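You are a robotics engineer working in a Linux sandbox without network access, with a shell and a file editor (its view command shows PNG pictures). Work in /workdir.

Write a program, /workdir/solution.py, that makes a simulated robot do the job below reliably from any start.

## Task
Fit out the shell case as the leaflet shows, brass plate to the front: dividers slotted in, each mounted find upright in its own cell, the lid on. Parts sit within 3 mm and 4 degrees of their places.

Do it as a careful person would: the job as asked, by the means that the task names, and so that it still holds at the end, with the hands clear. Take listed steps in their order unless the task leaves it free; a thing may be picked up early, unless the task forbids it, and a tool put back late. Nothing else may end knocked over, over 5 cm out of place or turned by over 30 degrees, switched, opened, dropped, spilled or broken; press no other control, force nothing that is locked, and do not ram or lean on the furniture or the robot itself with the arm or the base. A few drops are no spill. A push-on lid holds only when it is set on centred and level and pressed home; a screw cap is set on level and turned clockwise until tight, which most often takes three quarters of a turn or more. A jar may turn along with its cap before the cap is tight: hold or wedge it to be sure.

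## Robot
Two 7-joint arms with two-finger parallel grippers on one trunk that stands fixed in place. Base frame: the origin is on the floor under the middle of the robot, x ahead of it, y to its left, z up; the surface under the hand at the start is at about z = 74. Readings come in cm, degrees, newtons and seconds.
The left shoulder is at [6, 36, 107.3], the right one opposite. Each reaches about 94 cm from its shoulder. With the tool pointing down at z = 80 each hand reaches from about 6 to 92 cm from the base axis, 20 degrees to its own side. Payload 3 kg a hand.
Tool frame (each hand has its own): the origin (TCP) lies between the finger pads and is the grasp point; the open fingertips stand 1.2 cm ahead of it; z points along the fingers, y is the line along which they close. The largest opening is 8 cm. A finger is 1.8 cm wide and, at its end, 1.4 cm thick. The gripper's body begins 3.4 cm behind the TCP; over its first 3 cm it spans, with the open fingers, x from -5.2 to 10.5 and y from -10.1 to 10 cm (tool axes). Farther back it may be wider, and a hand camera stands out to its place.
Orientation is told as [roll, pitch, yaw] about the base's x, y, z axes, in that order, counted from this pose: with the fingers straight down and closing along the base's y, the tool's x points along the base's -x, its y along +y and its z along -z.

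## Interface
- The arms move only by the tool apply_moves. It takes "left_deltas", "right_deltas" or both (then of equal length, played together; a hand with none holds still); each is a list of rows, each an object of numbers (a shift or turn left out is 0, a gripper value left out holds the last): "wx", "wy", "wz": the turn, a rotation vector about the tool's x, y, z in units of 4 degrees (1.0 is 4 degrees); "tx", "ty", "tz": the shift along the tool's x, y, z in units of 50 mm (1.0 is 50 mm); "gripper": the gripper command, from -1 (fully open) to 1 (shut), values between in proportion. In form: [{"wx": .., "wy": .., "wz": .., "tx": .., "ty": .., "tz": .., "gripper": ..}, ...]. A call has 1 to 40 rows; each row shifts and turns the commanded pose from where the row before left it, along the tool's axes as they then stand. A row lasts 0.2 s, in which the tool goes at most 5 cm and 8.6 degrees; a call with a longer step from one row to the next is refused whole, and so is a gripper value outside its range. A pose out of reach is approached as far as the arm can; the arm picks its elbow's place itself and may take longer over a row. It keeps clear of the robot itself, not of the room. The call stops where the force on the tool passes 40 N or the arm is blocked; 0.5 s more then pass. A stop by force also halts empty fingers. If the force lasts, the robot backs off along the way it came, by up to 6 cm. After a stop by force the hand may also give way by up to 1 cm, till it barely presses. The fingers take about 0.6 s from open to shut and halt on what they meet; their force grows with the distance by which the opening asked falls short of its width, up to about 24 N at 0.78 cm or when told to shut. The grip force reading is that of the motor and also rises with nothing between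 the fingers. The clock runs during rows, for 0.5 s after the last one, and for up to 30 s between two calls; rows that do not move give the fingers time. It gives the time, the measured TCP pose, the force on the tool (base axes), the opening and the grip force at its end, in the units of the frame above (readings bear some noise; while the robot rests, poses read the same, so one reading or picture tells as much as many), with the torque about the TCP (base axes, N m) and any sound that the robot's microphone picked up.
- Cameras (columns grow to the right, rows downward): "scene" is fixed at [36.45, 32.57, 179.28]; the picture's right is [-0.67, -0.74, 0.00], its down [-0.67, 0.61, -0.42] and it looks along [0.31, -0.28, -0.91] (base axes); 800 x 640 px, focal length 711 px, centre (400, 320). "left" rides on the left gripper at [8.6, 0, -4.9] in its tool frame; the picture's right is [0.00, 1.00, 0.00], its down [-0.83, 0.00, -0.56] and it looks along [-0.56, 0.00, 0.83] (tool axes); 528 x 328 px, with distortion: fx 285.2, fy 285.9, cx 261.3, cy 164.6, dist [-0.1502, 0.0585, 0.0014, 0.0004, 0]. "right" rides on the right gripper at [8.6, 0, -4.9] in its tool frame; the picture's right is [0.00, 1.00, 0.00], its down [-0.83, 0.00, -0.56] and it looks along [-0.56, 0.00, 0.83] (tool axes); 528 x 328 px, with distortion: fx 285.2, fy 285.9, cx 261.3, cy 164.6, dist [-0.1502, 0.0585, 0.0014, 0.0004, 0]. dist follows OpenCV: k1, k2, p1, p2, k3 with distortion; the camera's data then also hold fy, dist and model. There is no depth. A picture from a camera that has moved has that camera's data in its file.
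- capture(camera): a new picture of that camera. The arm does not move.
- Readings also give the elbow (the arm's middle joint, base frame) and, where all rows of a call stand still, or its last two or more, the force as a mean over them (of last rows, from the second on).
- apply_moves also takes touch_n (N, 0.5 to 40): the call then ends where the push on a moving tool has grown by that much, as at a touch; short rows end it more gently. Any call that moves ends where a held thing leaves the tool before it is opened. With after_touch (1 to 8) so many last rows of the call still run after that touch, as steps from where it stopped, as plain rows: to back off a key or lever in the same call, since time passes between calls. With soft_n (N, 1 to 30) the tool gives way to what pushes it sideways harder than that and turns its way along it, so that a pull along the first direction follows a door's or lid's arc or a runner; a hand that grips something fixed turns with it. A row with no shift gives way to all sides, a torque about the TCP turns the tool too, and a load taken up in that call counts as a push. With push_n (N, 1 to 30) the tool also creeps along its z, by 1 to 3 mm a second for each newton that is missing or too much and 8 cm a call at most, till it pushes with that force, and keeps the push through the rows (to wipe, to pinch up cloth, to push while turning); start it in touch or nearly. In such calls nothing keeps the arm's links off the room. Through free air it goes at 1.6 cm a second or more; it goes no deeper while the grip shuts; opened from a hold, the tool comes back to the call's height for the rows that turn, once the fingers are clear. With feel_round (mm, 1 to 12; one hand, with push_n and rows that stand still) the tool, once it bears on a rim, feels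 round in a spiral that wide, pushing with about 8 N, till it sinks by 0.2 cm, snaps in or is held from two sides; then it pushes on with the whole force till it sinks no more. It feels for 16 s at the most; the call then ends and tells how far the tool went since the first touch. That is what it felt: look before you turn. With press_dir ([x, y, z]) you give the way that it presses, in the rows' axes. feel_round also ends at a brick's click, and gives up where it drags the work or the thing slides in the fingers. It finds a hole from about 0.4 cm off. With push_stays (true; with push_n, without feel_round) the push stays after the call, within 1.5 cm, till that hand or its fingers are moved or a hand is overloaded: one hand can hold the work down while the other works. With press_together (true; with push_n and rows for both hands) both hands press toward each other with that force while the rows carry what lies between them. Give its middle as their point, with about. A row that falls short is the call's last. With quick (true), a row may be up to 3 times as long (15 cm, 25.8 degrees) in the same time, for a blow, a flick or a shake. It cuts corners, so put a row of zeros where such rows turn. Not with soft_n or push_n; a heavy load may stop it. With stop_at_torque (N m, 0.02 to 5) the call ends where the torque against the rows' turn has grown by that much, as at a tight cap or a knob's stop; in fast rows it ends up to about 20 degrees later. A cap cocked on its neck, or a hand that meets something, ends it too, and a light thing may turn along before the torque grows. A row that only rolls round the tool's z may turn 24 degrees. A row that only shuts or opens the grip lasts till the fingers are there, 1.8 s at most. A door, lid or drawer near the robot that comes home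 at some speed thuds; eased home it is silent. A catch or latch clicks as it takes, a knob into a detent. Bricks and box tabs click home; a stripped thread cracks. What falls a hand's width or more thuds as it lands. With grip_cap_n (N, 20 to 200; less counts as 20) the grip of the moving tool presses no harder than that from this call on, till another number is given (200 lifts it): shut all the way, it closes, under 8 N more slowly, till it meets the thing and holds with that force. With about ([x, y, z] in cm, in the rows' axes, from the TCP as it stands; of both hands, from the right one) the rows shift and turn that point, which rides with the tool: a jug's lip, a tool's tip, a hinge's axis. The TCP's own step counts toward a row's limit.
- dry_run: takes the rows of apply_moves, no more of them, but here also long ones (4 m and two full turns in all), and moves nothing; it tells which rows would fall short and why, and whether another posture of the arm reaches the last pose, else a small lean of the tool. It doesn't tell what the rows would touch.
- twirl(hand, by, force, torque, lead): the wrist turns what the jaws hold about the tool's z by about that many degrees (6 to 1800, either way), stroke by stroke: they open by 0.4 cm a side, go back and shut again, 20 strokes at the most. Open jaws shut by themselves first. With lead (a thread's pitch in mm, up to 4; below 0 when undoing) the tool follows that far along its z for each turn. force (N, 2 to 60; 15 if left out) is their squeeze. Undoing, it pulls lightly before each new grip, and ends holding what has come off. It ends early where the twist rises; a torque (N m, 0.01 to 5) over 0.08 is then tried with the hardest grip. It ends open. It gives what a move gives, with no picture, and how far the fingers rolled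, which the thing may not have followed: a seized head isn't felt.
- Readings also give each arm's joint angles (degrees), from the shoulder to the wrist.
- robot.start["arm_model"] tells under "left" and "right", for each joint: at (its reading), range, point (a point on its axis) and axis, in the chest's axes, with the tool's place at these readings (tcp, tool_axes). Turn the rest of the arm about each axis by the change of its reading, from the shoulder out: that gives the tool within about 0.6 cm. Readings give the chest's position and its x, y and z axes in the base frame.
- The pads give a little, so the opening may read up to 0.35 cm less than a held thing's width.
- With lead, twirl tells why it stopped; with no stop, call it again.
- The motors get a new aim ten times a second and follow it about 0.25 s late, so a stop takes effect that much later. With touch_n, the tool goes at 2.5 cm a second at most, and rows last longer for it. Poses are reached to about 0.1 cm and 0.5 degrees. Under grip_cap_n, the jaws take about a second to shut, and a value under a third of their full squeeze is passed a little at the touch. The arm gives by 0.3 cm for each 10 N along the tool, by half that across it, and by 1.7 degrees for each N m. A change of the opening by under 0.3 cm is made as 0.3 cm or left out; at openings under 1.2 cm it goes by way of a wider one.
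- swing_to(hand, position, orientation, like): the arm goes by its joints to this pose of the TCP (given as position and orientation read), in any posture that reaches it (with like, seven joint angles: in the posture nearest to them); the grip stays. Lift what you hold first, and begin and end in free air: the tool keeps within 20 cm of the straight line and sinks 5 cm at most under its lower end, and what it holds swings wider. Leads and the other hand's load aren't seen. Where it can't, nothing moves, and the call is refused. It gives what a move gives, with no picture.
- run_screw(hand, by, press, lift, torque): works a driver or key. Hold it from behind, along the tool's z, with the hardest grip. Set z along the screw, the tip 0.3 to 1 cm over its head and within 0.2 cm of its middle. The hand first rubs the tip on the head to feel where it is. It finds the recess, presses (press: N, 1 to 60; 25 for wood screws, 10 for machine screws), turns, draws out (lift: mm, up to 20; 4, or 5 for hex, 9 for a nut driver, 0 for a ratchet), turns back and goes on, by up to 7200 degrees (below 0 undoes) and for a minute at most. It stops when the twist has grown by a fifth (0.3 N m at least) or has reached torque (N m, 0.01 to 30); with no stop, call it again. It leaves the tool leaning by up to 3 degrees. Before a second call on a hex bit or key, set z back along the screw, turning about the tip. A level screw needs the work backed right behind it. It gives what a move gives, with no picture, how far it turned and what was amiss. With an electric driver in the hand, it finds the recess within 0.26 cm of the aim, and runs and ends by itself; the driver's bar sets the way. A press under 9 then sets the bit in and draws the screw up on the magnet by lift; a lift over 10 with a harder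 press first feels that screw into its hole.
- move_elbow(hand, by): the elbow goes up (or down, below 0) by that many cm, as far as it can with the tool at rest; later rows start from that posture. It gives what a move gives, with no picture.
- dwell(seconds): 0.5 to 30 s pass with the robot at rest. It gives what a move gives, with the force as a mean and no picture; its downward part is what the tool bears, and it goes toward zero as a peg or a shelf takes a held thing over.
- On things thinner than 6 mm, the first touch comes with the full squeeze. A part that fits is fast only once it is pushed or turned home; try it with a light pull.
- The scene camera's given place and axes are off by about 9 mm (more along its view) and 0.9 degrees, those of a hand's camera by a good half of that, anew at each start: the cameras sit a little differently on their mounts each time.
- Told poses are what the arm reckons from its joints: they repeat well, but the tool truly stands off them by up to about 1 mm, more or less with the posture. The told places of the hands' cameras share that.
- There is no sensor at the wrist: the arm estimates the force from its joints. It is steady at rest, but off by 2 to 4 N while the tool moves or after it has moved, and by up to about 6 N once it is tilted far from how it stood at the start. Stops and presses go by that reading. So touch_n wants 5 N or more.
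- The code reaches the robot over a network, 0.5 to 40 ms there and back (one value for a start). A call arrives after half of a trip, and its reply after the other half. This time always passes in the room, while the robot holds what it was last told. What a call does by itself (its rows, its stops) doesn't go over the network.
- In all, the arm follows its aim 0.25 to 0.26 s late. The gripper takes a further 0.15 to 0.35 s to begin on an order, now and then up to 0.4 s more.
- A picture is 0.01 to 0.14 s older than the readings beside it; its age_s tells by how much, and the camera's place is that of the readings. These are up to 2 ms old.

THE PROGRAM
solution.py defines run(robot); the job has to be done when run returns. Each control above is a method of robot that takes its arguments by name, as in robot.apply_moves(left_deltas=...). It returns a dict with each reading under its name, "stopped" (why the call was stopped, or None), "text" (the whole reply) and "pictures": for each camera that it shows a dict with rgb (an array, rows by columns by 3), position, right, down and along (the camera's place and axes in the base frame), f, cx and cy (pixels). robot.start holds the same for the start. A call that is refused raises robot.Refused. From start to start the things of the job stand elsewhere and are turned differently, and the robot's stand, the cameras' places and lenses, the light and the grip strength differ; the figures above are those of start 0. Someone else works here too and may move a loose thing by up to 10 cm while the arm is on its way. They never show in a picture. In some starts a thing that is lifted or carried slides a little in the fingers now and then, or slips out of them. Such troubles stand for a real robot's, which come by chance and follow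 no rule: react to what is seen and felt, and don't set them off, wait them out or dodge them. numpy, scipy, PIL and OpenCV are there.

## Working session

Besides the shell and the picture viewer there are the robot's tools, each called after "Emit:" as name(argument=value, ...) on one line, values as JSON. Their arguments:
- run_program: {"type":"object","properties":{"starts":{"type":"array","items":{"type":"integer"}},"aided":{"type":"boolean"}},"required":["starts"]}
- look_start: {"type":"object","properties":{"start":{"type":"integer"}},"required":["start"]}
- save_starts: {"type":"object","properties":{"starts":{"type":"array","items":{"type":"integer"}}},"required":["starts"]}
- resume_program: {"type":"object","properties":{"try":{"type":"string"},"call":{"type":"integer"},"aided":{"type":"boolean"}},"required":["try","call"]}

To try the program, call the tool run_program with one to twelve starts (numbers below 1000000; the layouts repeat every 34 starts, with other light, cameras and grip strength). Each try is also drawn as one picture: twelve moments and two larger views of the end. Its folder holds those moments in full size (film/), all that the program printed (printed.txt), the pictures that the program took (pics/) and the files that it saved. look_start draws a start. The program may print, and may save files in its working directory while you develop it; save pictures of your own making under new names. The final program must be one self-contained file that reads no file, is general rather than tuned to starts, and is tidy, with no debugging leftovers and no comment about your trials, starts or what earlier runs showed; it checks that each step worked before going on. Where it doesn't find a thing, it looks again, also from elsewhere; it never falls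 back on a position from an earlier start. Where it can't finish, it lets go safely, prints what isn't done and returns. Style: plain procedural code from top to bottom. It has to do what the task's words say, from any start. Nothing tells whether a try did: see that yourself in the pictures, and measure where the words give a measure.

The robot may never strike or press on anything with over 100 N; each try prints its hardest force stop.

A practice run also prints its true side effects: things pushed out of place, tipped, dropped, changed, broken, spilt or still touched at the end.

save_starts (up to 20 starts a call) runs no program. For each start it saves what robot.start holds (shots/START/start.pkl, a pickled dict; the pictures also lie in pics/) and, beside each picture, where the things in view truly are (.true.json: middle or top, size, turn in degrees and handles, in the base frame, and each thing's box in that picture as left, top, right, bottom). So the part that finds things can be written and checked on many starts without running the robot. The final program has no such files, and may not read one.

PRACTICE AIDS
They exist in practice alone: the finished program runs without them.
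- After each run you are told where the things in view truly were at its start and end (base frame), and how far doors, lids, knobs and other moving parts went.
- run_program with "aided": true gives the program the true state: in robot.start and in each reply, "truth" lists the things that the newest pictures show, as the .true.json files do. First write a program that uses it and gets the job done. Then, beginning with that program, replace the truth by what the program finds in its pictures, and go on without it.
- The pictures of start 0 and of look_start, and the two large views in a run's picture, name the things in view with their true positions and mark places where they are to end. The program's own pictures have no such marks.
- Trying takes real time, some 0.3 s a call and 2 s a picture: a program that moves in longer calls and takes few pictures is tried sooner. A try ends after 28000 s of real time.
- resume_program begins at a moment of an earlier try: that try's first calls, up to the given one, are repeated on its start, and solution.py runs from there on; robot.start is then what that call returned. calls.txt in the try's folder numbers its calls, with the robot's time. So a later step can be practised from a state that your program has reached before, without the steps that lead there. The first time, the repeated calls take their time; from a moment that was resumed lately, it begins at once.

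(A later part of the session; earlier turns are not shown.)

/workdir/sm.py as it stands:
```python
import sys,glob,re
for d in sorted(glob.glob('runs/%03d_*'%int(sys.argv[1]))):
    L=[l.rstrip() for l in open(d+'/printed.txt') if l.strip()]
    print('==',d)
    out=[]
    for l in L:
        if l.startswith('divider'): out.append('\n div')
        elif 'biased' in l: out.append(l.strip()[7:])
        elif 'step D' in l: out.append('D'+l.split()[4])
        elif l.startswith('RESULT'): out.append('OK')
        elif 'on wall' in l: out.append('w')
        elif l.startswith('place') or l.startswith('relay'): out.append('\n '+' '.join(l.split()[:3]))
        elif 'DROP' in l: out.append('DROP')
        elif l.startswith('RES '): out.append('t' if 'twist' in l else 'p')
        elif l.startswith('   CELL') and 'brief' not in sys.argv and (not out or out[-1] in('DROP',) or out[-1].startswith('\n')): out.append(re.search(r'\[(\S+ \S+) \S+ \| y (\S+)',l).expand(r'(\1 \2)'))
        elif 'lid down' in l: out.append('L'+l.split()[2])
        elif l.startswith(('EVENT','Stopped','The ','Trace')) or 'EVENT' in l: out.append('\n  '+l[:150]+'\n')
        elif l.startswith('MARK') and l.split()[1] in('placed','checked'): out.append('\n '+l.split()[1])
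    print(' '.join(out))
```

Emit:
run_program(starts=[120,121,122,123,124,125,126,127], aided=true)

```text
start 120: the program ran to its end; ended at 1265 s after 782 calls; force stops 0; side effects: none; picture: runs/058_start120/film.png
truly, at the start (base frame, cm): long divider middle [81.4, 37.6, 76.1], turned -92.0 degrees; short divider middle [82.6, -18.5, 76.1], turned -90.0 degrees; long divider middle [86.2, 37.4, 76.1], turned -92.0 degrees; short divider middle [87.4, -18.5, 76.1], turned -90.0 degrees; mounted pink scallop middle [68.3, -26.3, 75.8], turned -90.0 degrees; mounted green sea glass middle [63.1, -6.7, 75.6], turned 19.0 degrees; mounted white sand dollar middle [75.8, -18.5, 75.7], turned -90.0 degrees; mounted brown cockle middle [69.0, -32.7, 75.5], turned 12.0 degrees; mounted orange starfish middle [75.8, -10.7, 75.8], turned -113.0 degrees; mounted purple scallop middle [57.0, -25.1, 75.8], turned 173.0 degrees; mounted blue sea glass middle [78.3, -26.7, 75.6], turned -56.0 degrees; mounted beige whelk middle [69.8, -10.6, 76.1], turned 78.0 degrees; mounted yellow cockle middle [68.2, -16.4, 75.9], turned -171.0 degrees; glazed case lid middle [65.8, 34.8, 76.5], turned -4.0 degrees; shell case middle [73.8, 9.5, 76.3], turned -90.0 degrees; mounted shell board middle [72.8, -18.5, 74.8], turned -90.0 degrees
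truly, at the end (base frame, cm): long divider middle [73.0, 10.0, 76.5], turned -91.0 degrees; short divider middle [69.9, 13.6, 76.5], turned 179.0 degrees; long divider middle [66.8, 10.1, 76.5], turned 89.0 degrees; short divider middle [69.8, 6.6, 76.5], turned 179.0 degrees; mounted pink scallop middle [76.0, 17.1, 76.2], turned -91.0 degrees; mounted green sea glass middle [76.2, 10.1, 76.0], turned -91.0 degrees; mounted white sand dollar middle [75.9, 3.0, 76.1], turned -91.0 degrees; mounted brown cockle middle [69.9, 17.1, 76.3], turned -91.0 degrees; mounted orange starfish middle [70.0, 10.2, 76.2], turned -90.0 degrees; mounted purple scallop middle [69.8, 3.1, 76.2], turned -92.0 degrees; mounted blue sea glass middle [63.8, 17.2, 76.0], turned -91.0 degrees; mounted beige whelk middle [63.8, 10.3, 76.5], turned -91.0 degrees; mounted yellow cockle middle [63.6, 3.3, 76.3], turned -92.0 degrees; glazed case lid middle [69.8, 10.2, 79.7], turned -91.0 degrees; case lid board middle [70.4, 37.9, 74.8], turned -91.0 degrees

start 121: the program ran to its end; ended at 1310 s after 814 calls; force stops 0; side effects: none; picture: runs/058_start121/film.png
truly, at the start (base frame, cm): long divider middle [80.5, 33.8, 76.1], turned -87.0 degrees; short divider middle [82.6, -23.5, 76.1], turned -90.0 degrees; long divider middle [85.2, 34.1, 76.1], turned -87.0 degrees; short divider middle [87.4, -23.5, 76.1], turned -90.0 degrees; mounted pink scallop middle [68.3, -31.3, 75.8], turned -90.0 degrees; mounted green sea glass middle [62.2, -10.6, 75.6], turned -76.0 degrees; mounted white sand dollar middle [74.2, -23.2, 75.7], turned -178.0 degrees; mounted brown cockle middle [54.8, -33.9, 75.6], turned -176.0 degrees; mounted orange starfish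 middle [78.0, -13.3, 75.8], turned -31.0 degrees; mounted purple scallop middle [62.1, -30.9, 75.8], turned -104.0 degrees; mounted blue sea glass middle [74.3, -28.9, 75.6], turned -6.0 degrees; mounted beige whelk middle [69.7, -13.6, 76.1], turned -169.0 degrees; mounted yellow cockle middle [68.3, -23.5, 75.9], turned -113.0 degrees; glazed case lid middle [65.5, 32.9, 76.5], turned -87.0 degrees; mounted shell board middle [72.8, -23.5, 74.8], turned -90.0 degrees; shell case middle [73.8, 4.5, 76.3], turned -90.0 degrees
truly, at the end (base frame, cm): long divider middle [73.0, 5.0, 76.5], turned -92.0 degrees; short divider middle [70.0, 8.5, 76.5], turned -1.0 degrees; long divider middle [66.8, 5.1, 76.5], turned -91.0 degrees; short divider middle [69.8, 1.6, 76.5], turned -2.0 degrees; mounted pink scallop middle [76.2, 11.9, 76.2], turned -90.0 degrees; mounted green sea glass middle [76.0, 4.9, 76.0], turned -92.0 degrees; mounted white sand dollar middle [76.0, -2.1, 76.1], turned -91.0 degrees; mounted brown cockle middle [70.1, 12.1, 76.3], turned -91.0 degrees; mounted orange starfish middle [69.8, 5.0, 76.2], turned -21.0 degrees; mounted purple scallop middle [69.7, -1.8, 76.2], turned -92.0 degrees; mounted blue sea glass middle [63.9, 12.2, 76.0], turned -92.0 degrees; mounted beige whelk middle [63.7, 5.3, 76.5], turned -92.0 degrees; mounted yellow cockle middle [63.5, -1.7, 76.3], turned -92.0 degrees; glazed case lid middle [69.8, 5.0, 79.7], turned -91.0 degrees; case lid board middle [70.7, 33.2, 74.8], turned -87.0 degrees; mounted shell board middle [72.9, -23.4, 74.8], turned -90.0 degrees

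start 122: the program ran to its end; ended at 1357 s after 809 calls; force stops 0; side effects: none; picture: runs/058_start122/film.png
truly, at the start (base frame, cm): long divider middle [80.9, 32.5, 76.1], turned -92.0 degrees; short divider middle [82.6, -23.5, 76.1], turned -90.0 degrees; long divider middle [85.7, 32.3, 76.1], turned -92.0 degrees; short divider middle [87.4, -23.5, 76.1], turned -90.0 degrees; mounted pink scallop middle [68.3, -31.3, 75.8], turned -90.0 degrees; mounted green sea glass middle [55.1, -13.4, 75.4], turned -73.0 degrees; mounted white sand dollar middle [75.8, -23.5, 75.7], turned -90.0 degrees; mounted brown cockle middle [61.8, -27.2, 75.9], turned -50.0 degrees; mounted orange starfish middle [76.8, -11.4, 75.8], turned -12.0 degrees; mounted purple scallop middle [61.0, -20.5, 75.8], turned -28.0 degrees; mounted blue sea glass middle [75.3, -29.8, 75.6], turned 58.0 degrees; mounted beige whelk middle [68.3, -15.7, 76.1], turned -44.0 degrees; mounted yellow cockle middle [68.3, -23.5, 75.9], turned -113.0 degrees; glazed case lid middle [66.2, 28.8, 76.5], turned -3.0 degrees; shell case middle [73.8, 4.5, 76.3], turned -90.0 degrees; case lid board middle [71.1, 32.8, 74.8], turned -92.0 degrees
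truly, at the end (base frame, cm): long divider middle [73.4, 4.9, 76.5], turned -91.0 degrees; short divider middle [70.4, 8.4, 76.5], turned -1.0 degrees; long divider middle [67.2, 4.9, 76.5], turned -91.0 degrees; short divider middle [70.3, 1.4, 76.5], turned -1.0 degrees; mounted pink scallop middle [76.5, 11.9, 76.2], turned -90.0 degrees; mounted green sea glass middle [76.7, 4.8, 76.0], turned -91.0 degrees; mounted white sand dollar middle [76.5, -2.2, 76.1], turned -92.0 degrees; mounted brown cockle middle [70.3, 11.9, 76.3], turned -92.0 degrees; mounted orange starfish middle [70.3, 5.1, 76.2], turned 53.0 degrees; mounted purple scallop middle [70.3, -2.0, 76.2], turned -91.0 degrees; mounted blue sea glass middle [64.3, 12.0, 76.0], turned -90.0 degrees; mounted beige whelk middle [64.0, 5.1, 76.5], turned -91.0 degrees; mounted yellow cockle middle [64.1, -2.0, 76.3], turned -92.0 degrees; glazed case lid middle [70.3, 4.9, 79.7], turned 89.0 degrees; case lid board middle [70.0, 32.9, 74.8], turned -92.0 degrees; mounted shell board middle [73.1, -23.4, 74.8], turned -90.0 degrees

start 123: the program ran to its end; ended at 894 s after 540 calls; force stops 0; side effects: none; picture: runs/058_start123/film.png
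truly, at the start (base frame, cm): long divider middle [80.5, 32.4, 76.1], turned -94.0 degrees; short divider middle [82.6, -23.5, 76.1], turned -90.0 degrees; long divider middle [85.3, 32.1, 76.1], turned -94.0 degrees; short divider middle [87.4, -23.5, 76.1], turned -90.0 degrees; mounted pink scallop middle [68.3, -31.3, 75.8], turned -90.0 degrees; mounted green sea glass middle [54.6, -16.6, 75.3], turned -21.0 degrees; mounted white sand dollar middle [78.5, -22.3, 75.7], turned -20.0 degrees; mounted brown cockle middle [54.8, -29.8, 75.6], turned 85.0 degrees; mounted orange starfish middle [77.9, -12.4, 75.8], turned 2.0 degrees; mounted purple scallop middle [62.9, -30.9, 75.8], turned -2.0 degrees; mounted blue sea glass middle [75.8, -31.3, 75.6], turned -67.0 degrees; mounted beige whelk middle [71.9, -11.3, 76.1], turned 126.0 degrees; mounted yellow cockle middle [68.3, -23.5, 75.9], turned -113.0 degrees; glazed case lid middle [65.6, 33.3, 76.5], turned -94.0 degrees; shell case middle [73.8, 4.5, 76.3], turned -90.0 degrees; case lid board middle [70.7, 33.0, 74.8], turned -94.0 degrees
truly, at the end (base frame, cm): long divider middle [73.7, 4.8, 76.5], turned -91.0 degrees; short divider middle [82.6, -22.3, 76.1], turned -87.0 degrees; long divider middle [67.5, 4.9, 76.5], turned -91.0 degrees; short divider middle [87.4, -22.2, 76.1], turned -87.0 degrees; mounted pink scallop middle [68.7, -30.8, 75.8], turned -87.0 degrees; mounted green sea glass middle [57.9, -16.2, 75.6], turned -17.0 degrees; mounted white sand dollar middle [78.5, -21.4, 75.7], turned -17.0 degrees; mounted brown cockle middle [64.8, -15.4, 75.9], turned 88.0 degrees; mounted orange starfish middle [77.4, -11.5, 75.8], turned 5.0 degrees; mounted purple scallop middle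 [63.3, -30.7, 75.8], turned 1.0 degrees; mounted blue sea glass middle [76.2, -30.5, 75.6], turned -64.0 degrees; mounted beige whelk middle [71.8, -15.4, 76.1], turned 114.0 degrees; mounted yellow cockle middle [68.3, -23.0, 75.9], turned -110.0 degrees; glazed case lid middle [65.5, 33.3, 76.5], turned -94.0 degrees; case lid board middle [70.7, 33.0, 74.8], turned -94.0 degrees; mounted shell board middle [72.8, -22.8, 74.8], turned -87.0 degrees

start 124: the program ran to its end; ended at 1801 s after 1094 calls; force stops 1, the hardest at 40 N; side effects: none; picture: runs/058_start124/film.png
truly, at the start (base frame, cm): long divider middle [82.6, 32.5, 76.1], turned -90.0 degrees; short divider middle [82.6, -23.5, 76.1], turned -90.0 degrees; long divider middle [87.4, 32.5, 76.1], turned -90.0 degrees; short divider middle [87.4, -23.5, 76.1], turned -90.0 degrees; mounted pink scallop middle [67.1, -31.8, 75.8], turned -5.0 degrees; mounted green sea glass middle [54.7, -10.4, 75.3], turned 83.0 degrees; mounted white sand dollar middle [74.5, -19.3, 75.7], turned 93.0 degrees; mounted brown cockle middle [59.2, -34.5, 75.9], turned 88.0 degrees; mounted orange starfish middle [78.7, -13.8, 75.8], turned -100.0 degrees; mounted purple scallop middle [56.4, -22.3, 75.8], turned 136.0 degrees; mounted blue sea glass middle [75.8, -31.3, 75.6], turned -67.0 degrees; mounted beige whelk middle [67.0, -18.2, 76.1], turned -175.0 degrees; mounted yellow cockle middle [65.1, -24.4, 75.9], turned -150.0 degrees; glazed case lid middle [68.2, 30.8, 76.5], turned 77.0 degrees; case lid board middle [72.8, 32.5, 74.8], turned -90.0 degrees; shell case middle [73.8, 4.5, 76.3], turned -90.0 degrees
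truly, at the end (base frame, cm): long divider middle [72.7, 5.3, 76.5], turned 90.0 degrees; short divider middle [69.6, 8.8, 76.5], turned -179.0 degrees; long divider middle [66.5, 5.2, 76.5], turned -90.0 degrees; short divider middle [69.6, 1.8, 76.5], turned -179.0 degrees; mounted pink scallop middle [75.7, 12.5, 76.2], turned -88.0 degrees; mounted green sea glass middle [75.9, 5.3, 76.0], turned -92.0 degrees; mounted white sand dollar middle [75.8, -1.7, 76.1], turned 127.0 degrees; mounted brown cockle middle [69.5, 12.3, 76.3], turned -89.0 degrees; mounted orange starfish middle [69.7, 5.3, 76.2], turned -90.0 degrees; mounted purple scallop middle [69.6, -1.6, 76.2], turned -90.0 degrees; mounted blue sea glass middle [63.2, 12.2, 76.0], turned -88.0 degrees; mounted beige whelk middle [63.5, 5.4, 76.5], turned -89.0 degrees; mounted yellow cockle middle [63.6, -1.7, 76.3], turned -90.0 degrees; glazed case lid middle [69.5, 5.2, 79.7], turned 91.0 degrees; case lid board middle [72.8, 32.5, 74.8], turned -90.0 degrees; mounted shell board middle [72.8, -23.5, 74.8], turned -90.0 degrees

start 125: the program ran to its end; ended at 947 s after 536 calls; force stops 0; side effects: none; picture: runs/058_start125/film.png
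truly, at the start (base frame, cm): long divider middle [80.2, 28.7, 76.1], turned -92.0 degrees; short divider middle [82.6, -28.5, 76.1], turned -90.0 degrees; long divider middle [85.0, 28.5, 76.1], turned -92.0 degrees; short divider middle [87.4, -28.5, 76.1], turned -90.0 degrees; mounted pink scallop middle [67.3, -37.2, 75.8], turned 38.0 degrees; mounted green sea glass middle [56.0, -18.5, 75.6], turned 119.0 degrees; mounted white sand dollar middle [78.4, -27.1, 75.7], turned 159.0 degrees; mounted brown cockle middle [56.0, -40.7, 75.9], turned -31.0 degrees; mounted orange starfish middle [69.6, -23.5, 75.8], turned -37.0 degrees; mounted purple scallop middle [57.2, -30.4, 75.8], turned 17.0 degrees; mounted blue sea glass middle [75.5, -33.3, 75.6], turned 159.0 degrees; mounted beige whelk middle [65.2, -15.7, 76.1], turned -99.0 degrees; mounted yellow cockle middle [68.8, -30.0, 75.9], turned 26.0 degrees; glazed case lid middle [67.3, 27.5, 76.5], turned 84.0 degrees; shell case middle [73.8, -0.5, 76.3], turned -90.0 degrees; mounted shell board middle [72.8, -28.5, 74.8], turned -90.0 degrees
truly, at the end (base frame, cm): long divider middle [73.7, 0.2, 76.5], turned 90.0 degrees; short divider middle [70.6, 3.7, 76.5], turned 0.0 degrees; long divider middle [67.5, 0.2, 76.5], turned -90.0 degrees; short divider middle [70.6, -3.3, 76.5], turned 0.0 degrees; mounted pink scallop middle [76.9, 7.4, 76.2], turned -88.0 degrees; mounted green sea glass middle [76.9, 0.2, 76.0], turned -91.0 degrees; mounted brown cockle middle [58.2, -39.0, 75.9], turned -31.0 degrees; mounted orange starfish middle [69.6, -23.5, 75.8], turned -37.0 degrees; mounted purple scallop middle [57.1, -30.5, 75.8], turned 17.0 degrees; mounted blue sea glass middle [75.5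, -33.3, 75.6], turned 159.0 degrees; mounted beige whelk middle [65.1, -18.0, 76.1], turned -98.0 degrees; mounted yellow cockle middle [68.8, -30.0, 75.9], turned 26.0 degrees; glazed case lid middle [67.3, 27.5, 76.5], turned 84.0 degrees; case lid board middle [70.5, 29.1, 74.8], turned -92.0 degrees; mounted shell board middle [72.8, -28.5, 74.8], turned -90.0 degrees

start 126: the program ran to its end; ended at 1473 s after 922 calls; force stops 0; side effects: none; picture: runs/058_start126/film.png
truly, at the start (base frame, cm): long divider middle [80.3, 33.1, 76.1], turned -90.0 degrees; short divider middle [82.6, -23.5, 76.1], turned -90.0 degrees; long divider middle [85.1, 33.0, 76.1], turned -90.0 degrees; short divider middle [87.4, -23.5, 76.1], turned -90.0 degrees; mounted pink scallop middle [68.3, -31.3, 75.8], turned -90.0 degrees; mounted green sea glass middle [58.1, -11.2, 75.6], turned -134.0 degrees; mounted white sand dollar middle [75.8, -23.5, 75.7], turned -90.0 degrees; mounted brown cockle middle [56.9, -31.7, 75.9], turned -136.0 degrees; mounted orange starfish middle [75.8, -15.7, 75.8], turned -113.0 degrees; mounted purple scallop middle [59.2, -24.9, 75.8], turned -160.0 degrees; mounted blue sea glass middle [75.8, -31.3, 75.6], turned -67.0 degrees; mounted beige whelk middle [68.7, -16.8, 76.1], turned 175.0 degrees; mounted yellow cockle middle [66.7, -23.7, 75.9], turned -51.0 degrees; glazed case lid middle [64.9, 31.5, 76.5], turned 163.0 degrees; case lid board middle [70.5, 33.1, 74.8], turned -90.0 degrees; shell case middle [73.8, 4.5, 76.3], turned -90.0 degrees
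truly, at the end (base frame, cm): long divider middle [72.8, 4.7, 76.5], turned 91.0 degrees; short divider middle [69.7, 8.2, 76.5], turned 1.0 degrees; long divider middle [66.6, 4.7, 76.5], turned -89.0 degrees; short divider middle [69.8, 1.2, 76.5], turned 1.0 degrees; mounted pink scallop middle [75.8, 11.9, 76.2], turned -89.0 degrees; mounted green sea glass middle [76.0, 4.8, 76.0], turned -90.0 degrees; mounted white sand dollar middle [76.1, -2.2, 76.1], turned -90.0 degrees; mounted brown cockle middle [69.5, 11.7, 76.3], turned -89.0 degrees; mounted orange starfish middle [69.7, 4.9, 76.2], turned -89.0 degrees; mounted purple scallop middle [69.8, -2.2, 76.2], turned -90.0 degrees; mounted blue sea glass middle [63.4, 11.8, 76.0], turned -90.0 degrees; mounted beige whelk middle [63.6, 4.9, 76.5], turned -90.0 degrees; mounted yellow cockle middle [63.6, -2.3, 76.3], turned -90.0 degrees; glazed case lid middle [69.7, 4.7, 79.7], turned 91.0 degrees; case lid board middle [70.5, 33.1, 74.8], turned -90.0 degrees; mounted shell board middle [72.7, -23.5, 74.8], turned -90.0 degrees

start 127: the program ran to its end; ended at 1258 s after 783 calls; force stops 0; side effects: none; picture: runs/058_start127/film.png
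truly, at the start (base frame, cm): long divider middle [81.3, 38.3, 76.1], turned -90.0 degrees; short divider middle [82.6, -18.5, 76.1], turned -90.0 degrees; long divider middle [86.1, 38.3, 76.1], turned -90.0 degrees; short divider middle [87.4, -18.5, 76.1], turned -90.0 degrees; mounted pink scallop middle [68.3, -26.3, 75.8], turned -90.0 degrees; mounted green sea glass middle [60.4, -7.7, 75.6], turned 32.0 degrees; mounted white sand dollar middle [75.8, -18.5, 75.7], turned -90.0 degrees; mounted brown cockle middle [81.3, -32.5, 75.6], turned -154.0 degrees; mounted orange starfish middle [76.5, -9.8, 75.8], turned -18.0 degrees; mounted purple scallop middle [60.8, -18.5, 75.8], turned -44.0 degrees; mounted blue sea glass middle [73.5, -27.3, 75.6], turned 93.0 degrees; mounted beige whelk middle [70.1, -12.1, 76.1], turned 92.0 degrees; mounted yellow cockle middle [67.3, -19.4, 75.9], turned 111.0 degrees; glazed case lid middle [66.3, 38.2, 76.5], turned -90.0 degrees; shell case middle [73.8, 9.5, 76.3], turned -90.0 degrees; case lid board middle [71.5, 38.2, 74.8], turned -90.0 degrees
truly, at the end (base frame, cm): long divider middle [72.4, 10.1, 76.5], turned -89.0 degrees; short divider middle [69.3, 13.6, 76.5], turned -179.0 degrees; long divider middle [66.2, 10.0, 76.5], turned -89.0 degrees; short divider middle [69.3, 6.6, 76.5], turned -179.0 degrees; mounted pink scallop middle [75.2, 17.3, 76.2], turned -88.0 degrees; mounted green sea glass middle [75.5, 10.2, 76.0], turned -90.0 degrees; mounted white sand dollar middle [75.4, 3.2, 76.1], turned -90.0 degrees; mounted brown cockle middle [69.2, 17.0, 76.3], turned -89.0 degrees; mounted orange starfish middle [69.3, 10.1, 76.2], turned -19.0 degrees; mounted purple scallop middle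 [69.5, 3.2, 76.2], turned -89.0 degrees; mounted blue sea glass middle [62.9, 17.0, 76.0], turned -89.0 degrees; mounted beige whelk middle [62.9, 10.0, 76.5], turned -91.0 degrees; mounted yellow cockle middle [63.2, 3.1, 76.3], turned -89.0 degrees; glazed case lid middle [69.2, 10.1, 79.7], turned -89.0 degrees; case lid board middle [70.0, 38.2, 74.8], turned -89.0 degrees
```

```bash
cd /workdir; python3 sm.py 58 | cut -c1-200 | grep -v "^ div\|^$" | tr '\n' ' ' | sed 's/==/\n==/g; s/place //g; s/ right / /g; s/ left / /g; s/  */ /g'
```

```text
== runs/058_start120 relay brown cockle green sea (0.09 0.05 -0.22) white sand (0.02 0.04 0.50) brown cockle (-0.13 -0.02 0.04) orange starfish (0.03 0.06 1.74) purple scallop (0.08 -0.01 -0.33) blue sea (-0.04 0.05 -0.11) beige whelk (-0.57 -0.19 -8.73) p t p yellow cockle (-0.02 -0.00 0.20) relay pink scallop pink scallop (-0.16 0.02 2.24) placed (-0.21 0.07 2.80) t checked L0 L0.1 
== runs/058_start121 relay green sea relay brown cockle green sea (-0.07 -0.10 -0.37) white sand (0.10 -0.01 -0.00) brown cockle (-0.00 0.00 -0.16) orange starfish (0.34 0.17 0.25) p purple scallop (0.01 0.05 0.35) blue sea (-0.01 -0.06 0.03) beige whelk (0.14 -0.06 -2.72) t yellow cockle (-0.04 0.02 0.06) relay pink scallop pink scallop (-0.09 -0.06 1.61) placed (-0.10 -0.01 1.73) p checked L0 L0.1 L0.2 
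== runs/058_start122 relay green sea EVENT call 141 t=284 [67.97 8.21 80.81 | y -89.58 t -3.20 0.08] gap 0.0 stopped in row 4 (left hand): the held thing the tool; the commanded EVENT slip 1 view 32 [67.97 8.21 80.81] long divider [68.1, 4.5, 76.5] y0 t0; orange starfish [73.4, -11.4, 75.8] y79 t0 OK green sea (0.13 -0.04 0.37) white sand (-0.11 -0.11 -1.50) brown cockle (-0.01 -0.03 -1.73) orange starfish (0.29 -0.32 0.81) p purple scallop (0.15 0.02 -0.17) blue sea (-0.00 -0.02 1.26) beige whelk (0.06 -0.07 4.12) t yellow cockle (0.54 -0.31 -1.06) p relay pink scallop pink scallop (-0.10 -0.03 0.36) placed (-0.11 0.01 0.09) p p checked L0 L0.1 
== runs/058_start123 relay green sea relay green sea relay brown cockle relay beige whelk Stopped: a short divider does not go into its slots. Not fitted: a short divider, a short divider, the pink scallop, the green sea glass, the white sa 
== runs/058_start124 relay green sea relay purple scallop green sea (-0.29 0.04 -0.22) EVENT call 438 t=741 [69.03 5.06 78.08 | y -1.39 t 0.40 0.09] gap 1.0 stopped in row 1 (left hand): the force on the tool passed its limit at 40 (-0.27 0.06 -0.16) p p p p white sand (-0.05 0.01 0.00) brown cockle (-0.14 0.00 0.27) orange starfish (0.15 -0.20 1.34) p p purple scallop (-0.08 0.06 0.77) blue sea (-0.04 -0.01 4.57) t t p beige whelk (0.20 0.34 0.75) p p p yellow cockle (0.11 0.03 -0.06) relay pink scallop pink scallop (-0.12 0.08 1.83) placed (-0.15 0.11 1.97) p p p p checked L0 
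== runs/058_start125 relay green sea relay brown cockle relay beige whelk pink scallop (-0.15 -0.13 1.73) p p green sea (0.04 -0.02 -0.60) white sand EVENT call 464 t=806 [72.36 -9.31 81.44 | y 42.12 t -0.13 0.15] gap 3.36 stopped in row 8 (right hand): the held thing the tool; the comman EVENT slip 1 view 72 [72.36 -9.31 81.44] white sand dollar [73.0, -13.4, 72.4] y-37 t180; short divider [65.7, -3.4, 76.5] y90 t0 (0.80 -1.30 24.00) Stopped: the white sand dollar is nowhere to be seen. Not fitted: the white sand dollar, the brown cockle, the orange starfish, the purple scallop, th 
== runs/058_start126 green sea (0.21 -0.12 0.65) p p white sand (-0.08 -0.01 0.50) brown cockle (-0.10 -0.05 -0.09) orange starfish (-0.24 -0.08 1.69) p purple scallop (0.08 0.00 -0.08) blue sea (-0.02 -0.18 -1.28) p beige whelk (-0.01 0.00 -3.21) t yellow cockle (-0.08 -0.01 -0.16) relay pink scallop pink scallop (-0.01 0.00 -0.03) placed (-0.05 -0.01 -0.13) p checked L0 L0.1 L0.2 L0 L0.1 L0.2 L0 L0.1 L0.2 L0 L0.1 L0.2 L0 L0.1 L0.2 L0 L0.1 L0.2 
== runs/058_start127 relay brown cockle green sea (-0.01 0.08 -0.69) white sand (-0.13 0.08 -0.00) brown cockle (0.04 -0.12 -0.25) orange starfish (0.03 -0.13 -0.49) purple scallop (0.12 0.06 -0.38) blue sea (-0.05 -0.02 0.04) beige whelk (0.08 -0.09 -1.25) yellow cockle (0.33 0.24 0.40) p relay pink scallop pink scallop (-0.12 0.01 0.11) placed (-0.17 0.05 1.41) p p p checked L0 
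```

```bash
cd /workdir && grep -v "^$" runs/058_start123/printed.txt | cut -c1-170 | sed -n '/MARK drawn/,$p' | grep -v "step\|      T" | tail -42 | head -34; echo; grep -v "^$" runs/058_start124/printed.txt | grep -B6 -A4 EVENT | cut -c1-200; sed -n 428,440p runs/058_start124/calls.txt
```

```text
   check_case 49 [-0.11 0.35 0.00 | y 0.13 t 0.00 0.00] 0.5
   on wall [-0.03 -0.00 0.42 | y -0.13 t 0.20 0.20]
   held 50 [-0.15 -0.00 0.00 | y 0.05 t 0.00 0.00] (np.float64(0.6052631578947368), array([0.  , 0.  , 0.15, 0.02, 0.5 , 0.  ]))
   check_case 51 [0.03 -0.06 0.00 | y -0.00 t 0.00 0.00] 0.73
   check_case 53 [0.24 0.07 0.00 | y -0.22 t 0.00 0.00] 0.68
   on wall [0.19 -0.04 -0.01 | y 0.09 t -0.40 0.30]
   held 54 [0.07 0.62 0.00 | y 1.26 t 0.00 0.00] (np.float64(0.5773195876288659), array([0.  , 0.  , 0.14, 0.02, 0.5 , 0.  ]))
   check_case 55 [0.10 -0.09 0.00 | y -0.09 t 0.00 0.00] 0.73
   check_case 57 [-0.05 0.08 0.00 | y 0.02 t 0.00 0.00] 0.75
   on wall [0.07 -0.08 0.00 | y -1.53 t 0.01 0.50]
   held 58 [-0.22 -0.02 0.00 | y 0.53 t 0.00 0.00] (np.float64(0.5662650602409639), array([0.  , 0.  , 0.15, 0.02, 0.5 , 0.  ]))
   check_case 59 [0.07 -0.05 0.00 | y -0.03 t 0.00 0.00] 0.72
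   check_case 61 [-0.05 0.06 0.00 | y -0.01 t 0.00 0.00] 0.63
   on wall [0.43 -0.09 0.12 | y -0.50 t 0.20 0.40]
   held 62 [0.07 0.02 0.00 | y 1.47 t 0.00 0.00] (np.float64(0.5306122448979592), array([0.  , 0.  , 0.14, 0.02, 0.5 , 0.  ]))
   check_case 63 [0.03 -0.04 0.00 | y 0.00 t 0.00 0.00] 0.69
   check_case 65 [-0.07 0.01 0.00 | y 0.03 t 0.00 0.00] 0.78
   on wall [-0.05 -0.02 -0.12 | y -1.63 t 0.51 0.19]
   held 66 [0.08 0.02 0.00 | y 1.31 t 0.00 0.00] (np.float64(0.6666666666666666), array([0.  , 0.  , 0.15, 0.02, 0.5 , 0.  ]))
   check_case 67 [0.10 -0.06 0.00 | y -0.05 t 0.00 0.00] 0.73
   check_case 69 [-0.06 0.05 0.00 | y 0.07 t 0.00 0.00] 0.78
   on wall [-0.17 -0.01 0.03 | y -1.34 t 0.60 0.09]
   held 70 [0.07 -0.46 0.00 | y 1.20 t 0.00 0.00] (np.float64(0.75), array([0.  , 0.  , 0.14, 0.02, 0.01, 0.  ]))
   check_case 71 [0.06 -0.03 0.00 | y 0.07 t 0.00 0.00] 0.73
   check_case 73 [0.07 0.05 0.00 | y -0.48 t 0.00 0.00] 0.6
   on wall [-0.06 -0.02 -0.04 | y -1.14 t 0.10 0.10]
   held 74 [0.08 -0.00 0.00 | y 1.10 t 0.00 0.00] (np.float64(0.8787878787878788), array([0.  , 0.  , 0.15, 0.02, 0.01, 0.  ]))
   check_case 75 [-0.10 -0.01 0.00 | y -0.22 t 0.00 0.00] 0.73
   check_case 77 [0.38 0.07 0.00 | y -0.35 t 0.00 0.00] 0.75
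   on wall [-0.02 -0.20 -0.04 | y -1.17 t -0.40 0.11]
   held 78 [0.11 0.07 0.00 | y 0.84 t 0.00 0.00] (np.float64(0.5252525252525253), array([0.  , 0.  , 0.17, 0.02, 0.01, 0.  ]))
   check_case 79 [0.20 -0.06 0.00 | y -0.19 t 0.00 0.00] 0.68
Stopped: a short divider does not go into its slots. Not fitted: a short divider, a short divider, the pink scallop, the green sea glass, the white sand dollar, the brown
   shoved left t=833 [59.38 4.75 77.30 | y -1.05 t -0.10 -0.10] F [-0.1, -2.1, -1.1] gap 6.97 0.1  

      T mounted green sea glass [70.6, 4.9, 80.9] -1.0 0
   in cell True [0.01 0.03 -0.03 | y 0.23 t -0.16 -0.12] [0.4, -1.0, -0.2] 3.64
   check_case 69 [-0.02 -0.00 0.00 | y 0.17 t 0.00 0.00] 0.91
   CELL green sea glass 69 [-0.29 0.04 0.03 | y -0.22 t 0.00 0.00] score 1.12 share 0.97
      T mounted green sea glass [70.5, 5.0, 76.0] 0.0 0
   press left [-1.77 0.09 0.00 | y -1.78 t 0.00 0.00] tips 1.79
EVENT call 438 t=741 left [69.03 5.06 78.08 | y -1.39 t 0.40 0.09] gap 1.0 stopped in row 1 (left hand): the force on the tool passed its limit at 40 N (the readings are from after the stop); the comm
   preload [ 0.06 -0.   -0.01] [-1.0, -1.8, -1.0]
   check_case 70 [0.00 0.00 0.00 | y 0.03 t 0.00 0.00] 0.91
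   CELL green sea glass 70 [-0.27 0.06 0.03 | y -0.16 t 0.00 0.00] score 1.12 share 1.00
      T mounted green sea glass [70.6, 5.0, 76.0] 0.0 0
428 726.6 s capture
429 729.9 s apply_moves
430 731.8 s apply_moves
431 733.3 s apply_moves
432 734.2 s apply_moves
433 735.2 s apply_moves
434 736.1 s apply_moves
435 737.0 s apply_moves
436 737.9 s apply_moves
437 740.7 s apply_moves
438 741.2 s apply_moves
439 743.0 s apply_moves
440 744.1 s apply_moves
```

```bash
cd /workdir && grep -v "^$" runs/058_start126/printed.txt | sed -n '/MARK checked/,$p' | cut -c1-190 | head -44; python3 dv.py runs/058_start125 1 3 73 74 75 76 77 78
```

```text
MARK checked call 773 t=1240
lid at [-4.92 26.30 -3.19 | y 72.46 t 0.03 -0.19]
   hover 112 [0.06 -0.06 0.00 | y 0.24 t 0.03 0.04] 0.84 [0.08 0.09 0.06 0.01 0.01 0.01]
      T glazed case lid [64.9, 31.5, 76.5] -107.0 0
   gripped left t=1260 [64.81 31.51 77.87 | y -58.88 t 18.58 11.22] F [0.7, 1.2, -1.1] gap 1.73 38.9  
   held 113 [-0.21 -0.04 0.08 | y -0.63 t 0.68 -1.48] 0.8 [0.34 0.24 0.17 0.03 0.01 0.04]
      T glazed case lid [70.0, 5.3, 82.9] -180.0 1
   held 114 [-0.04 -0.05 0.03 | y -0.11 t 0.14 -0.28] 0.8 [0.29 0.25 0.16 0.03 0.01 0.04]
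      T glazed case lid [70.2, 5.4, 80.9] -179.0 1
   check_case 114 [0.07 0.04 0.00 | y 0.03 t 0.00 0.00] 0.93
   lid down 0 [-0.04 -0.03 0.45 | y -0.03 t -0.13 -0.27] left t=1278 [70.27 5.36 81.38 | y -130.79 t 15.68 -12.90] F [-1.3, -0.1, 2.9] gap 1.73 39.2 stopped in row 2 (left hand): the force o
   lid down 0.1 [0.05 -0.04 0.45 | y -0.13 t -0.05 -0.34] left t=1283 [70.36 5.35 81.38 | y -130.89 t 15.74 -12.99] F [0.1, 0.0, 1.8] gap 1.73 39.0 stopped in row 2 (left hand): the force on
   lid down 0.2 [0.04 -0.07 0.45 | y -0.16 t -0.15 0.00] left t=1288 [70.37 5.32 81.38 | y -130.95 t 15.62 -12.67] F [0.4, 0.4, 0.4] gap 1.73 38.8 stopped in row 2 (left hand): the force on 
   held 115 [0.03 -0.22 0.56 | y 0.50 t -0.28 -0.45] 0.69 [0.32 0.23 0.24 0.03 0.02 0.04]
      T glazed case lid [70.3, 5.3, 82.8] -179.0 2
   held 116 [-0.00 0.02 -0.08 | y 0.81 t 1.33 0.02] 0.74 [0.41 0.19 0.16 0.02 0.01 0.04]
      T glazed case lid [70.3, 5.5, 80.3] -179.0 1
   check_case 116 [-0.02 0.01 0.00 | y 0.01 t 0.00 0.00] 0.96
   lid down 0 [0.01 -0.22 0.97 | y -0.02 t -0.36 -0.31] left t=1298 [70.30 5.42 81.41 | y -131.99 t 14.13 -12.85] F [-0.9, -1.8, 2.2] gap 1.73 39.3 stopped in row 2 (left hand): the force on
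   lid down 0.1 [0.02 -0.11 0.95 | y -0.02 t -0.28 -0.38] left t=1304 [70.31 5.53 81.39 | y -131.99 t 14.21 -12.92] F [0.6, -2.2, 0.4] gap 1.73 39.0 stopped in row 2 (left hand): the force o
   lid down 0.2 [0.03 -0.02 0.95 | y 0.05 t -0.16 -0.24] left t=1309 [70.32 5.61 81.39 | y -131.96 t 14.34 -12.77] F [0.3, -1.5, -2.5] gap 1.73 39.1 stopped in row 2 (left hand): the force o
   held 117 [-0.05 -0.03 0.09 | y 0.22 t -0.40 -0.56] 0.71 [0.42 0.24 0.26 0.03 0.02 0.05]
      T glazed case lid [70.2, 5.4, 82.9] -179.0 2
   held 118 [-0.41 0.02 0.03 | y 0.36 t -0.89 -1.27] 0.82 [0.53 0.48 0.19 0.04 0.03 0.11]
      T glazed case lid [70.3, 5.6, 80.3] -179.0 1
   check_case 118 [-0.05 0.15 0.00 | y -0.08 t 0.00 0.00] 0.96
   lid down 0 [-0.02 -0.08 1.20 | y -0.15 t 0.07 0.27] left t=1320 [70.78 5.65 81.50 | y -133.28 t 15.60 -10.72] F [-0.1, -0.1, 0.3] gap 1.77 38.7 stopped in row 1 (left hand): the force on 
   lid down 0.1 [0.03 0.00 1.16 | y 0.45 t 0.04 -0.49] left t=1325 [70.80 5.74 81.47 | y -132.57 t 15.71 -11.29] F [-0.8, -0.5, -1.3] gap 1.73 38.9 stopped in row 2 (left hand): the force on
   lid down 0.2 [0.03 -0.14 1.05 | y 0.06 t -0.65 -0.62] left t=1330 [70.79 5.62 81.36 | y -132.88 t 14.96 -11.52] F [0.3, -0.2, 2.4] gap 1.73 38.7 stopped in row 2 (left hand): the force on
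lid at [0.72 0.12 0.39 | y 1.23 t 0.20 -1.80]
   hover 120 [0.10 -0.02 -0.07 | y -0.07 t -0.03 -0.02] 0.75 [0.08 0.08 0.08 0.01 0.02 0.01]
      T glazed case lid [70.7, 5.5, 80.0] -178.0 2
   gripped left t=1354 [70.69 5.52 81.32 | y 49.24 t -16.97 12.48] F [-0.1, 1.6, -1.9] gap 1.73 38.7  
   held 121 [0.10 0.22 0.44 | y 0.06 t 0.46 -0.03] 0.97 [0.23 0.15 0.11 0.02 0.01 0.03]
      T glazed case lid [70.0, 5.4, 82.9] -179.0 1
   held 122 [0.02 -0.03 0.01 | y -0.05 t -0.08 0.00] 0.95 [0.23 0.17 0.11 0.02 0.02 0.04]
      T glazed case lid [69.9, 5.2, 80.6] -179.0 0
   check_case 122 [0.00 -0.06 0.00 | y -0.10 t 0.00 0.00] 0.94
   lid down 0 [0.10 0.07 0.62 | y -0.15 t -0.17 -0.04] left t=1367 [69.90 5.24 81.22 | y 48.20 t -16.95 14.65] F [-0.7, 2.4, -1.9] gap 1.73 38.8 stopped in row 2 (left hand): the force on th
   lid down 0.1 [0.10 0.15 0.51 | y -0.02 t 0.25 -0.17] left t=1372 [69.89 5.30 81.11 | y 48.36 t -16.57 14.48] F [-0.9, 3.2, -0.9] gap 1.73 39.0 stopped in row 2 (left hand): the force on t
   lid down 0.2 [0.03 -0.01 0.38 | y -0.12 t 0.03 0.03] left t=1378 [69.83 5.15 80.98 | y 48.26 t -16.77 14.70] F [-1.6, 2.3, -2.5] gap 1.73 39.1 stopped in row 2 (left hand): the force on t
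   held 123 [0.02 0.01 -0.01 | y 0.25 t 0.30 -0.19] 0.98 [0.23 0.15 0.11 0.02 0.01 0.03]
      T glazed case lid [69.9, 5.2, 82.9] -179.0 0
   held 124 [-0.01 0.03 -0.00 | y 0.05 t -0.17 0.02] 0.97 [0.24 0.17 0.11 0.02 0.02 0.04]
```

View /workdir/v/a.png

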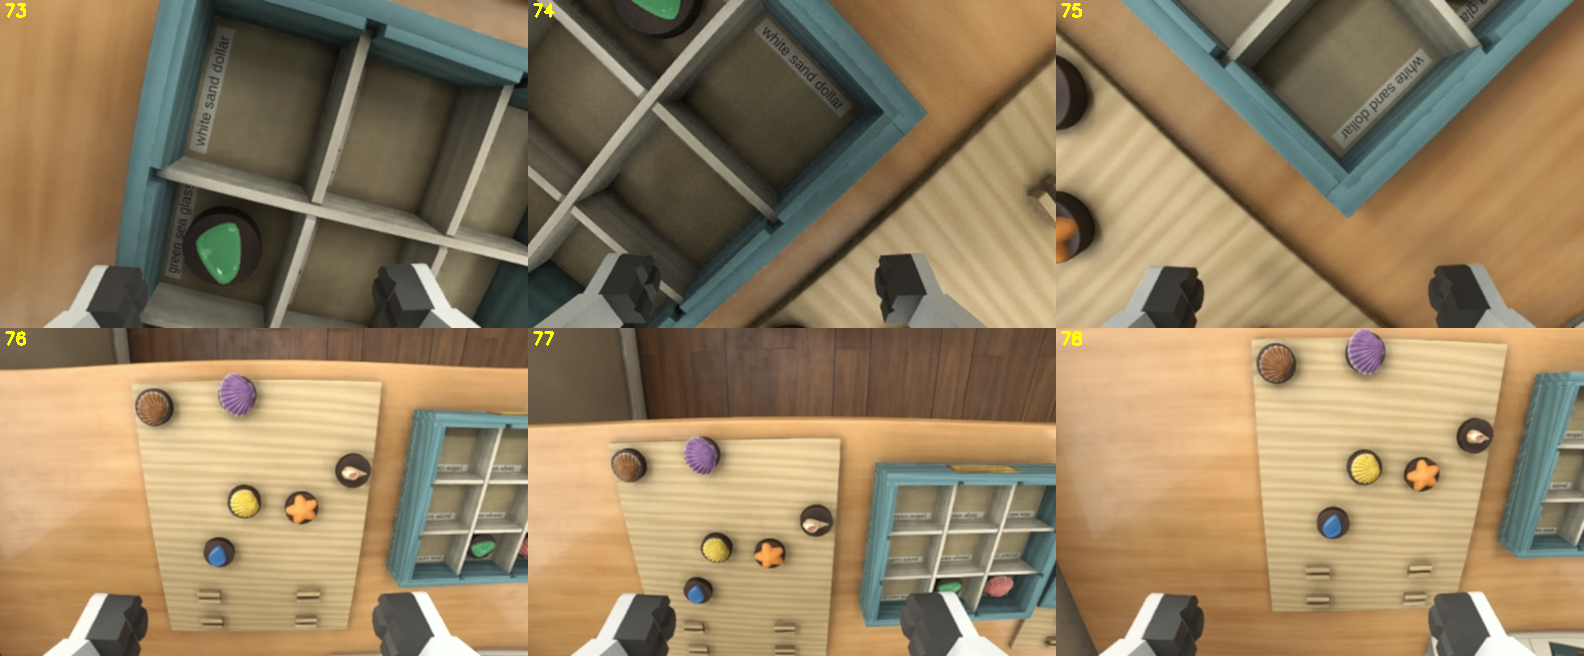

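```bash
cd /workdir && grep -v "^$" runs/058_start123/printed.txt | sed -n '/divider (.short/,$p' | cut -c1-170 | head -36;  python3 dv.py runs/058_start123 1 3 48 49 50 51 52 54
```

```text
divider ('short', (0.0, 3.5), 90.0) right merit 0.25 [78.96 -23.61 74.80 | y 0.91 t 0.00 0.00] 2.2 0
   hover 48 [0.14 0.08 0.00 | y 0.33 t 0.00 0.00] 1.0 [0.   0.   0.18 0.02 0.01 0.  ]
   gripped right t=446 [79.16 -25.46 77.06 | y 91.15 t 0.00 -0.10] F [-1.6, 1.7, 0.3] gap 0.34 32.2  
   check_case 49 [-0.11 0.35 0.00 | y 0.13 t 0.00 0.00] 0.5
   on wall [-0.03 -0.00 0.42 | y -0.13 t 0.20 0.20]
   held 50 [-0.15 -0.00 0.00 | y 0.05 t 0.00 0.00] (np.float64(0.6052631578947368), array([0.  , 0.  , 0.15, 0.02, 0.5 , 0.  ]))
   check_case 51 [0.03 -0.06 0.00 | y -0.00 t 0.00 0.00] 0.73
   step [-0.05 0.11 3.60 | y 0.02 t 3.10 -0.10] [-0.3, 2.4, 0.2]
   step [0.13 -0.04 3.36 | y -0.08 t 3.20 -0.11] [-5.1, 1.5, 0.5]
   step [-0.01 -0.25 2.63 | y -0.18 t -0.30 0.10] [-3.9, 1.3, 6.1]
   step D [-0.02 -0.25 2.62 | y -0.18 t -0.30 0.10] [-3.4, 0.4, 9.5]
   step D [-0.07 -0.22 2.59 | y -0.18 t -0.10 0.20] [-2.9, 2.1, 1.2]
      T short divider [64.8, 8.5, 79.2] 91.0 4
      T short divider [84.2, -23.4, 76.1] 1.0 0
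   check_case 53 [0.24 0.07 0.00 | y -0.22 t 0.00 0.00] 0.68
   on wall [0.19 -0.04 -0.01 | y 0.09 t -0.40 0.30]
   held 54 [0.07 0.62 0.00 | y 1.26 t 0.00 0.00] (np.float64(0.5773195876288659), array([0.  , 0.  , 0.14, 0.02, 0.5 , 0.  ]))
   check_case 55 [0.10 -0.09 0.00 | y -0.09 t 0.00 0.00] 0.73
   step [-0.11 0.06 3.67 | y 0.15 t 2.70 0.15] [-3.3, 1.5, 3.8]
   step [0.09 -0.18 3.36 | y -0.06 t 2.89 -0.27] [-4.0, 2.7, 5.3]
   step [0.04 -0.13 2.47 | y -0.26 t -0.09 0.20] [-1.9, 1.5, 5.8]
   step D [0.06 -0.09 2.32 | y -0.16 t 0.00 0.20] [-1.7, 2.1, 1.9]
   step D [0.06 -0.09 2.31 | y -0.26 t 0.01 0.20] [-3.2, 0.9, 6.7]
      T short divider [65.8, 8.4, 78.4] 89.0 9
      T short divider [84.2, -23.4, 76.1] 1.0 0
   check_case 57 [-0.05 0.08 0.00 | y 0.02 t 0.00 0.00] 0.75
   on wall [0.07 -0.08 0.00 | y -1.53 t 0.01 0.50]
   held 58 [-0.22 -0.02 0.00 | y 0.53 t 0.00 0.00] (np.float64(0.5662650602409639), array([0.  , 0.  , 0.15, 0.02, 0.5 , 0.  ]))
   check_case 59 [0.07 -0.05 0.00 | y -0.03 t 0.00 0.00] 0.72
   step [0.01 0.05 3.74 | y -0.17 t 2.60 -0.13] [-1.2, 3.2, 2.9]
   step [0.06 -0.04 3.21 | y 0.03 t 3.40 -0.13] [-4.2, 1.2, 4.2]
   step [0.15 -0.29 2.92 | y -0.47 t -0.60 0.01] [-4.9, 1.8, 15.2]
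   step D [0.13 -0.31 2.91 | y -0.07 t -0.60 0.01] [-5.2, 1.6, 20.3]
   step D [0.12 -0.28 2.93 | y -0.07 t -0.50 0.01] [-1.6, 2.0, 1.2]
      T short divider [65.9, 8.9, 79.4] 90.0 4
      T short divider [84.2, -23.4, 76.1] 1.0 0
```

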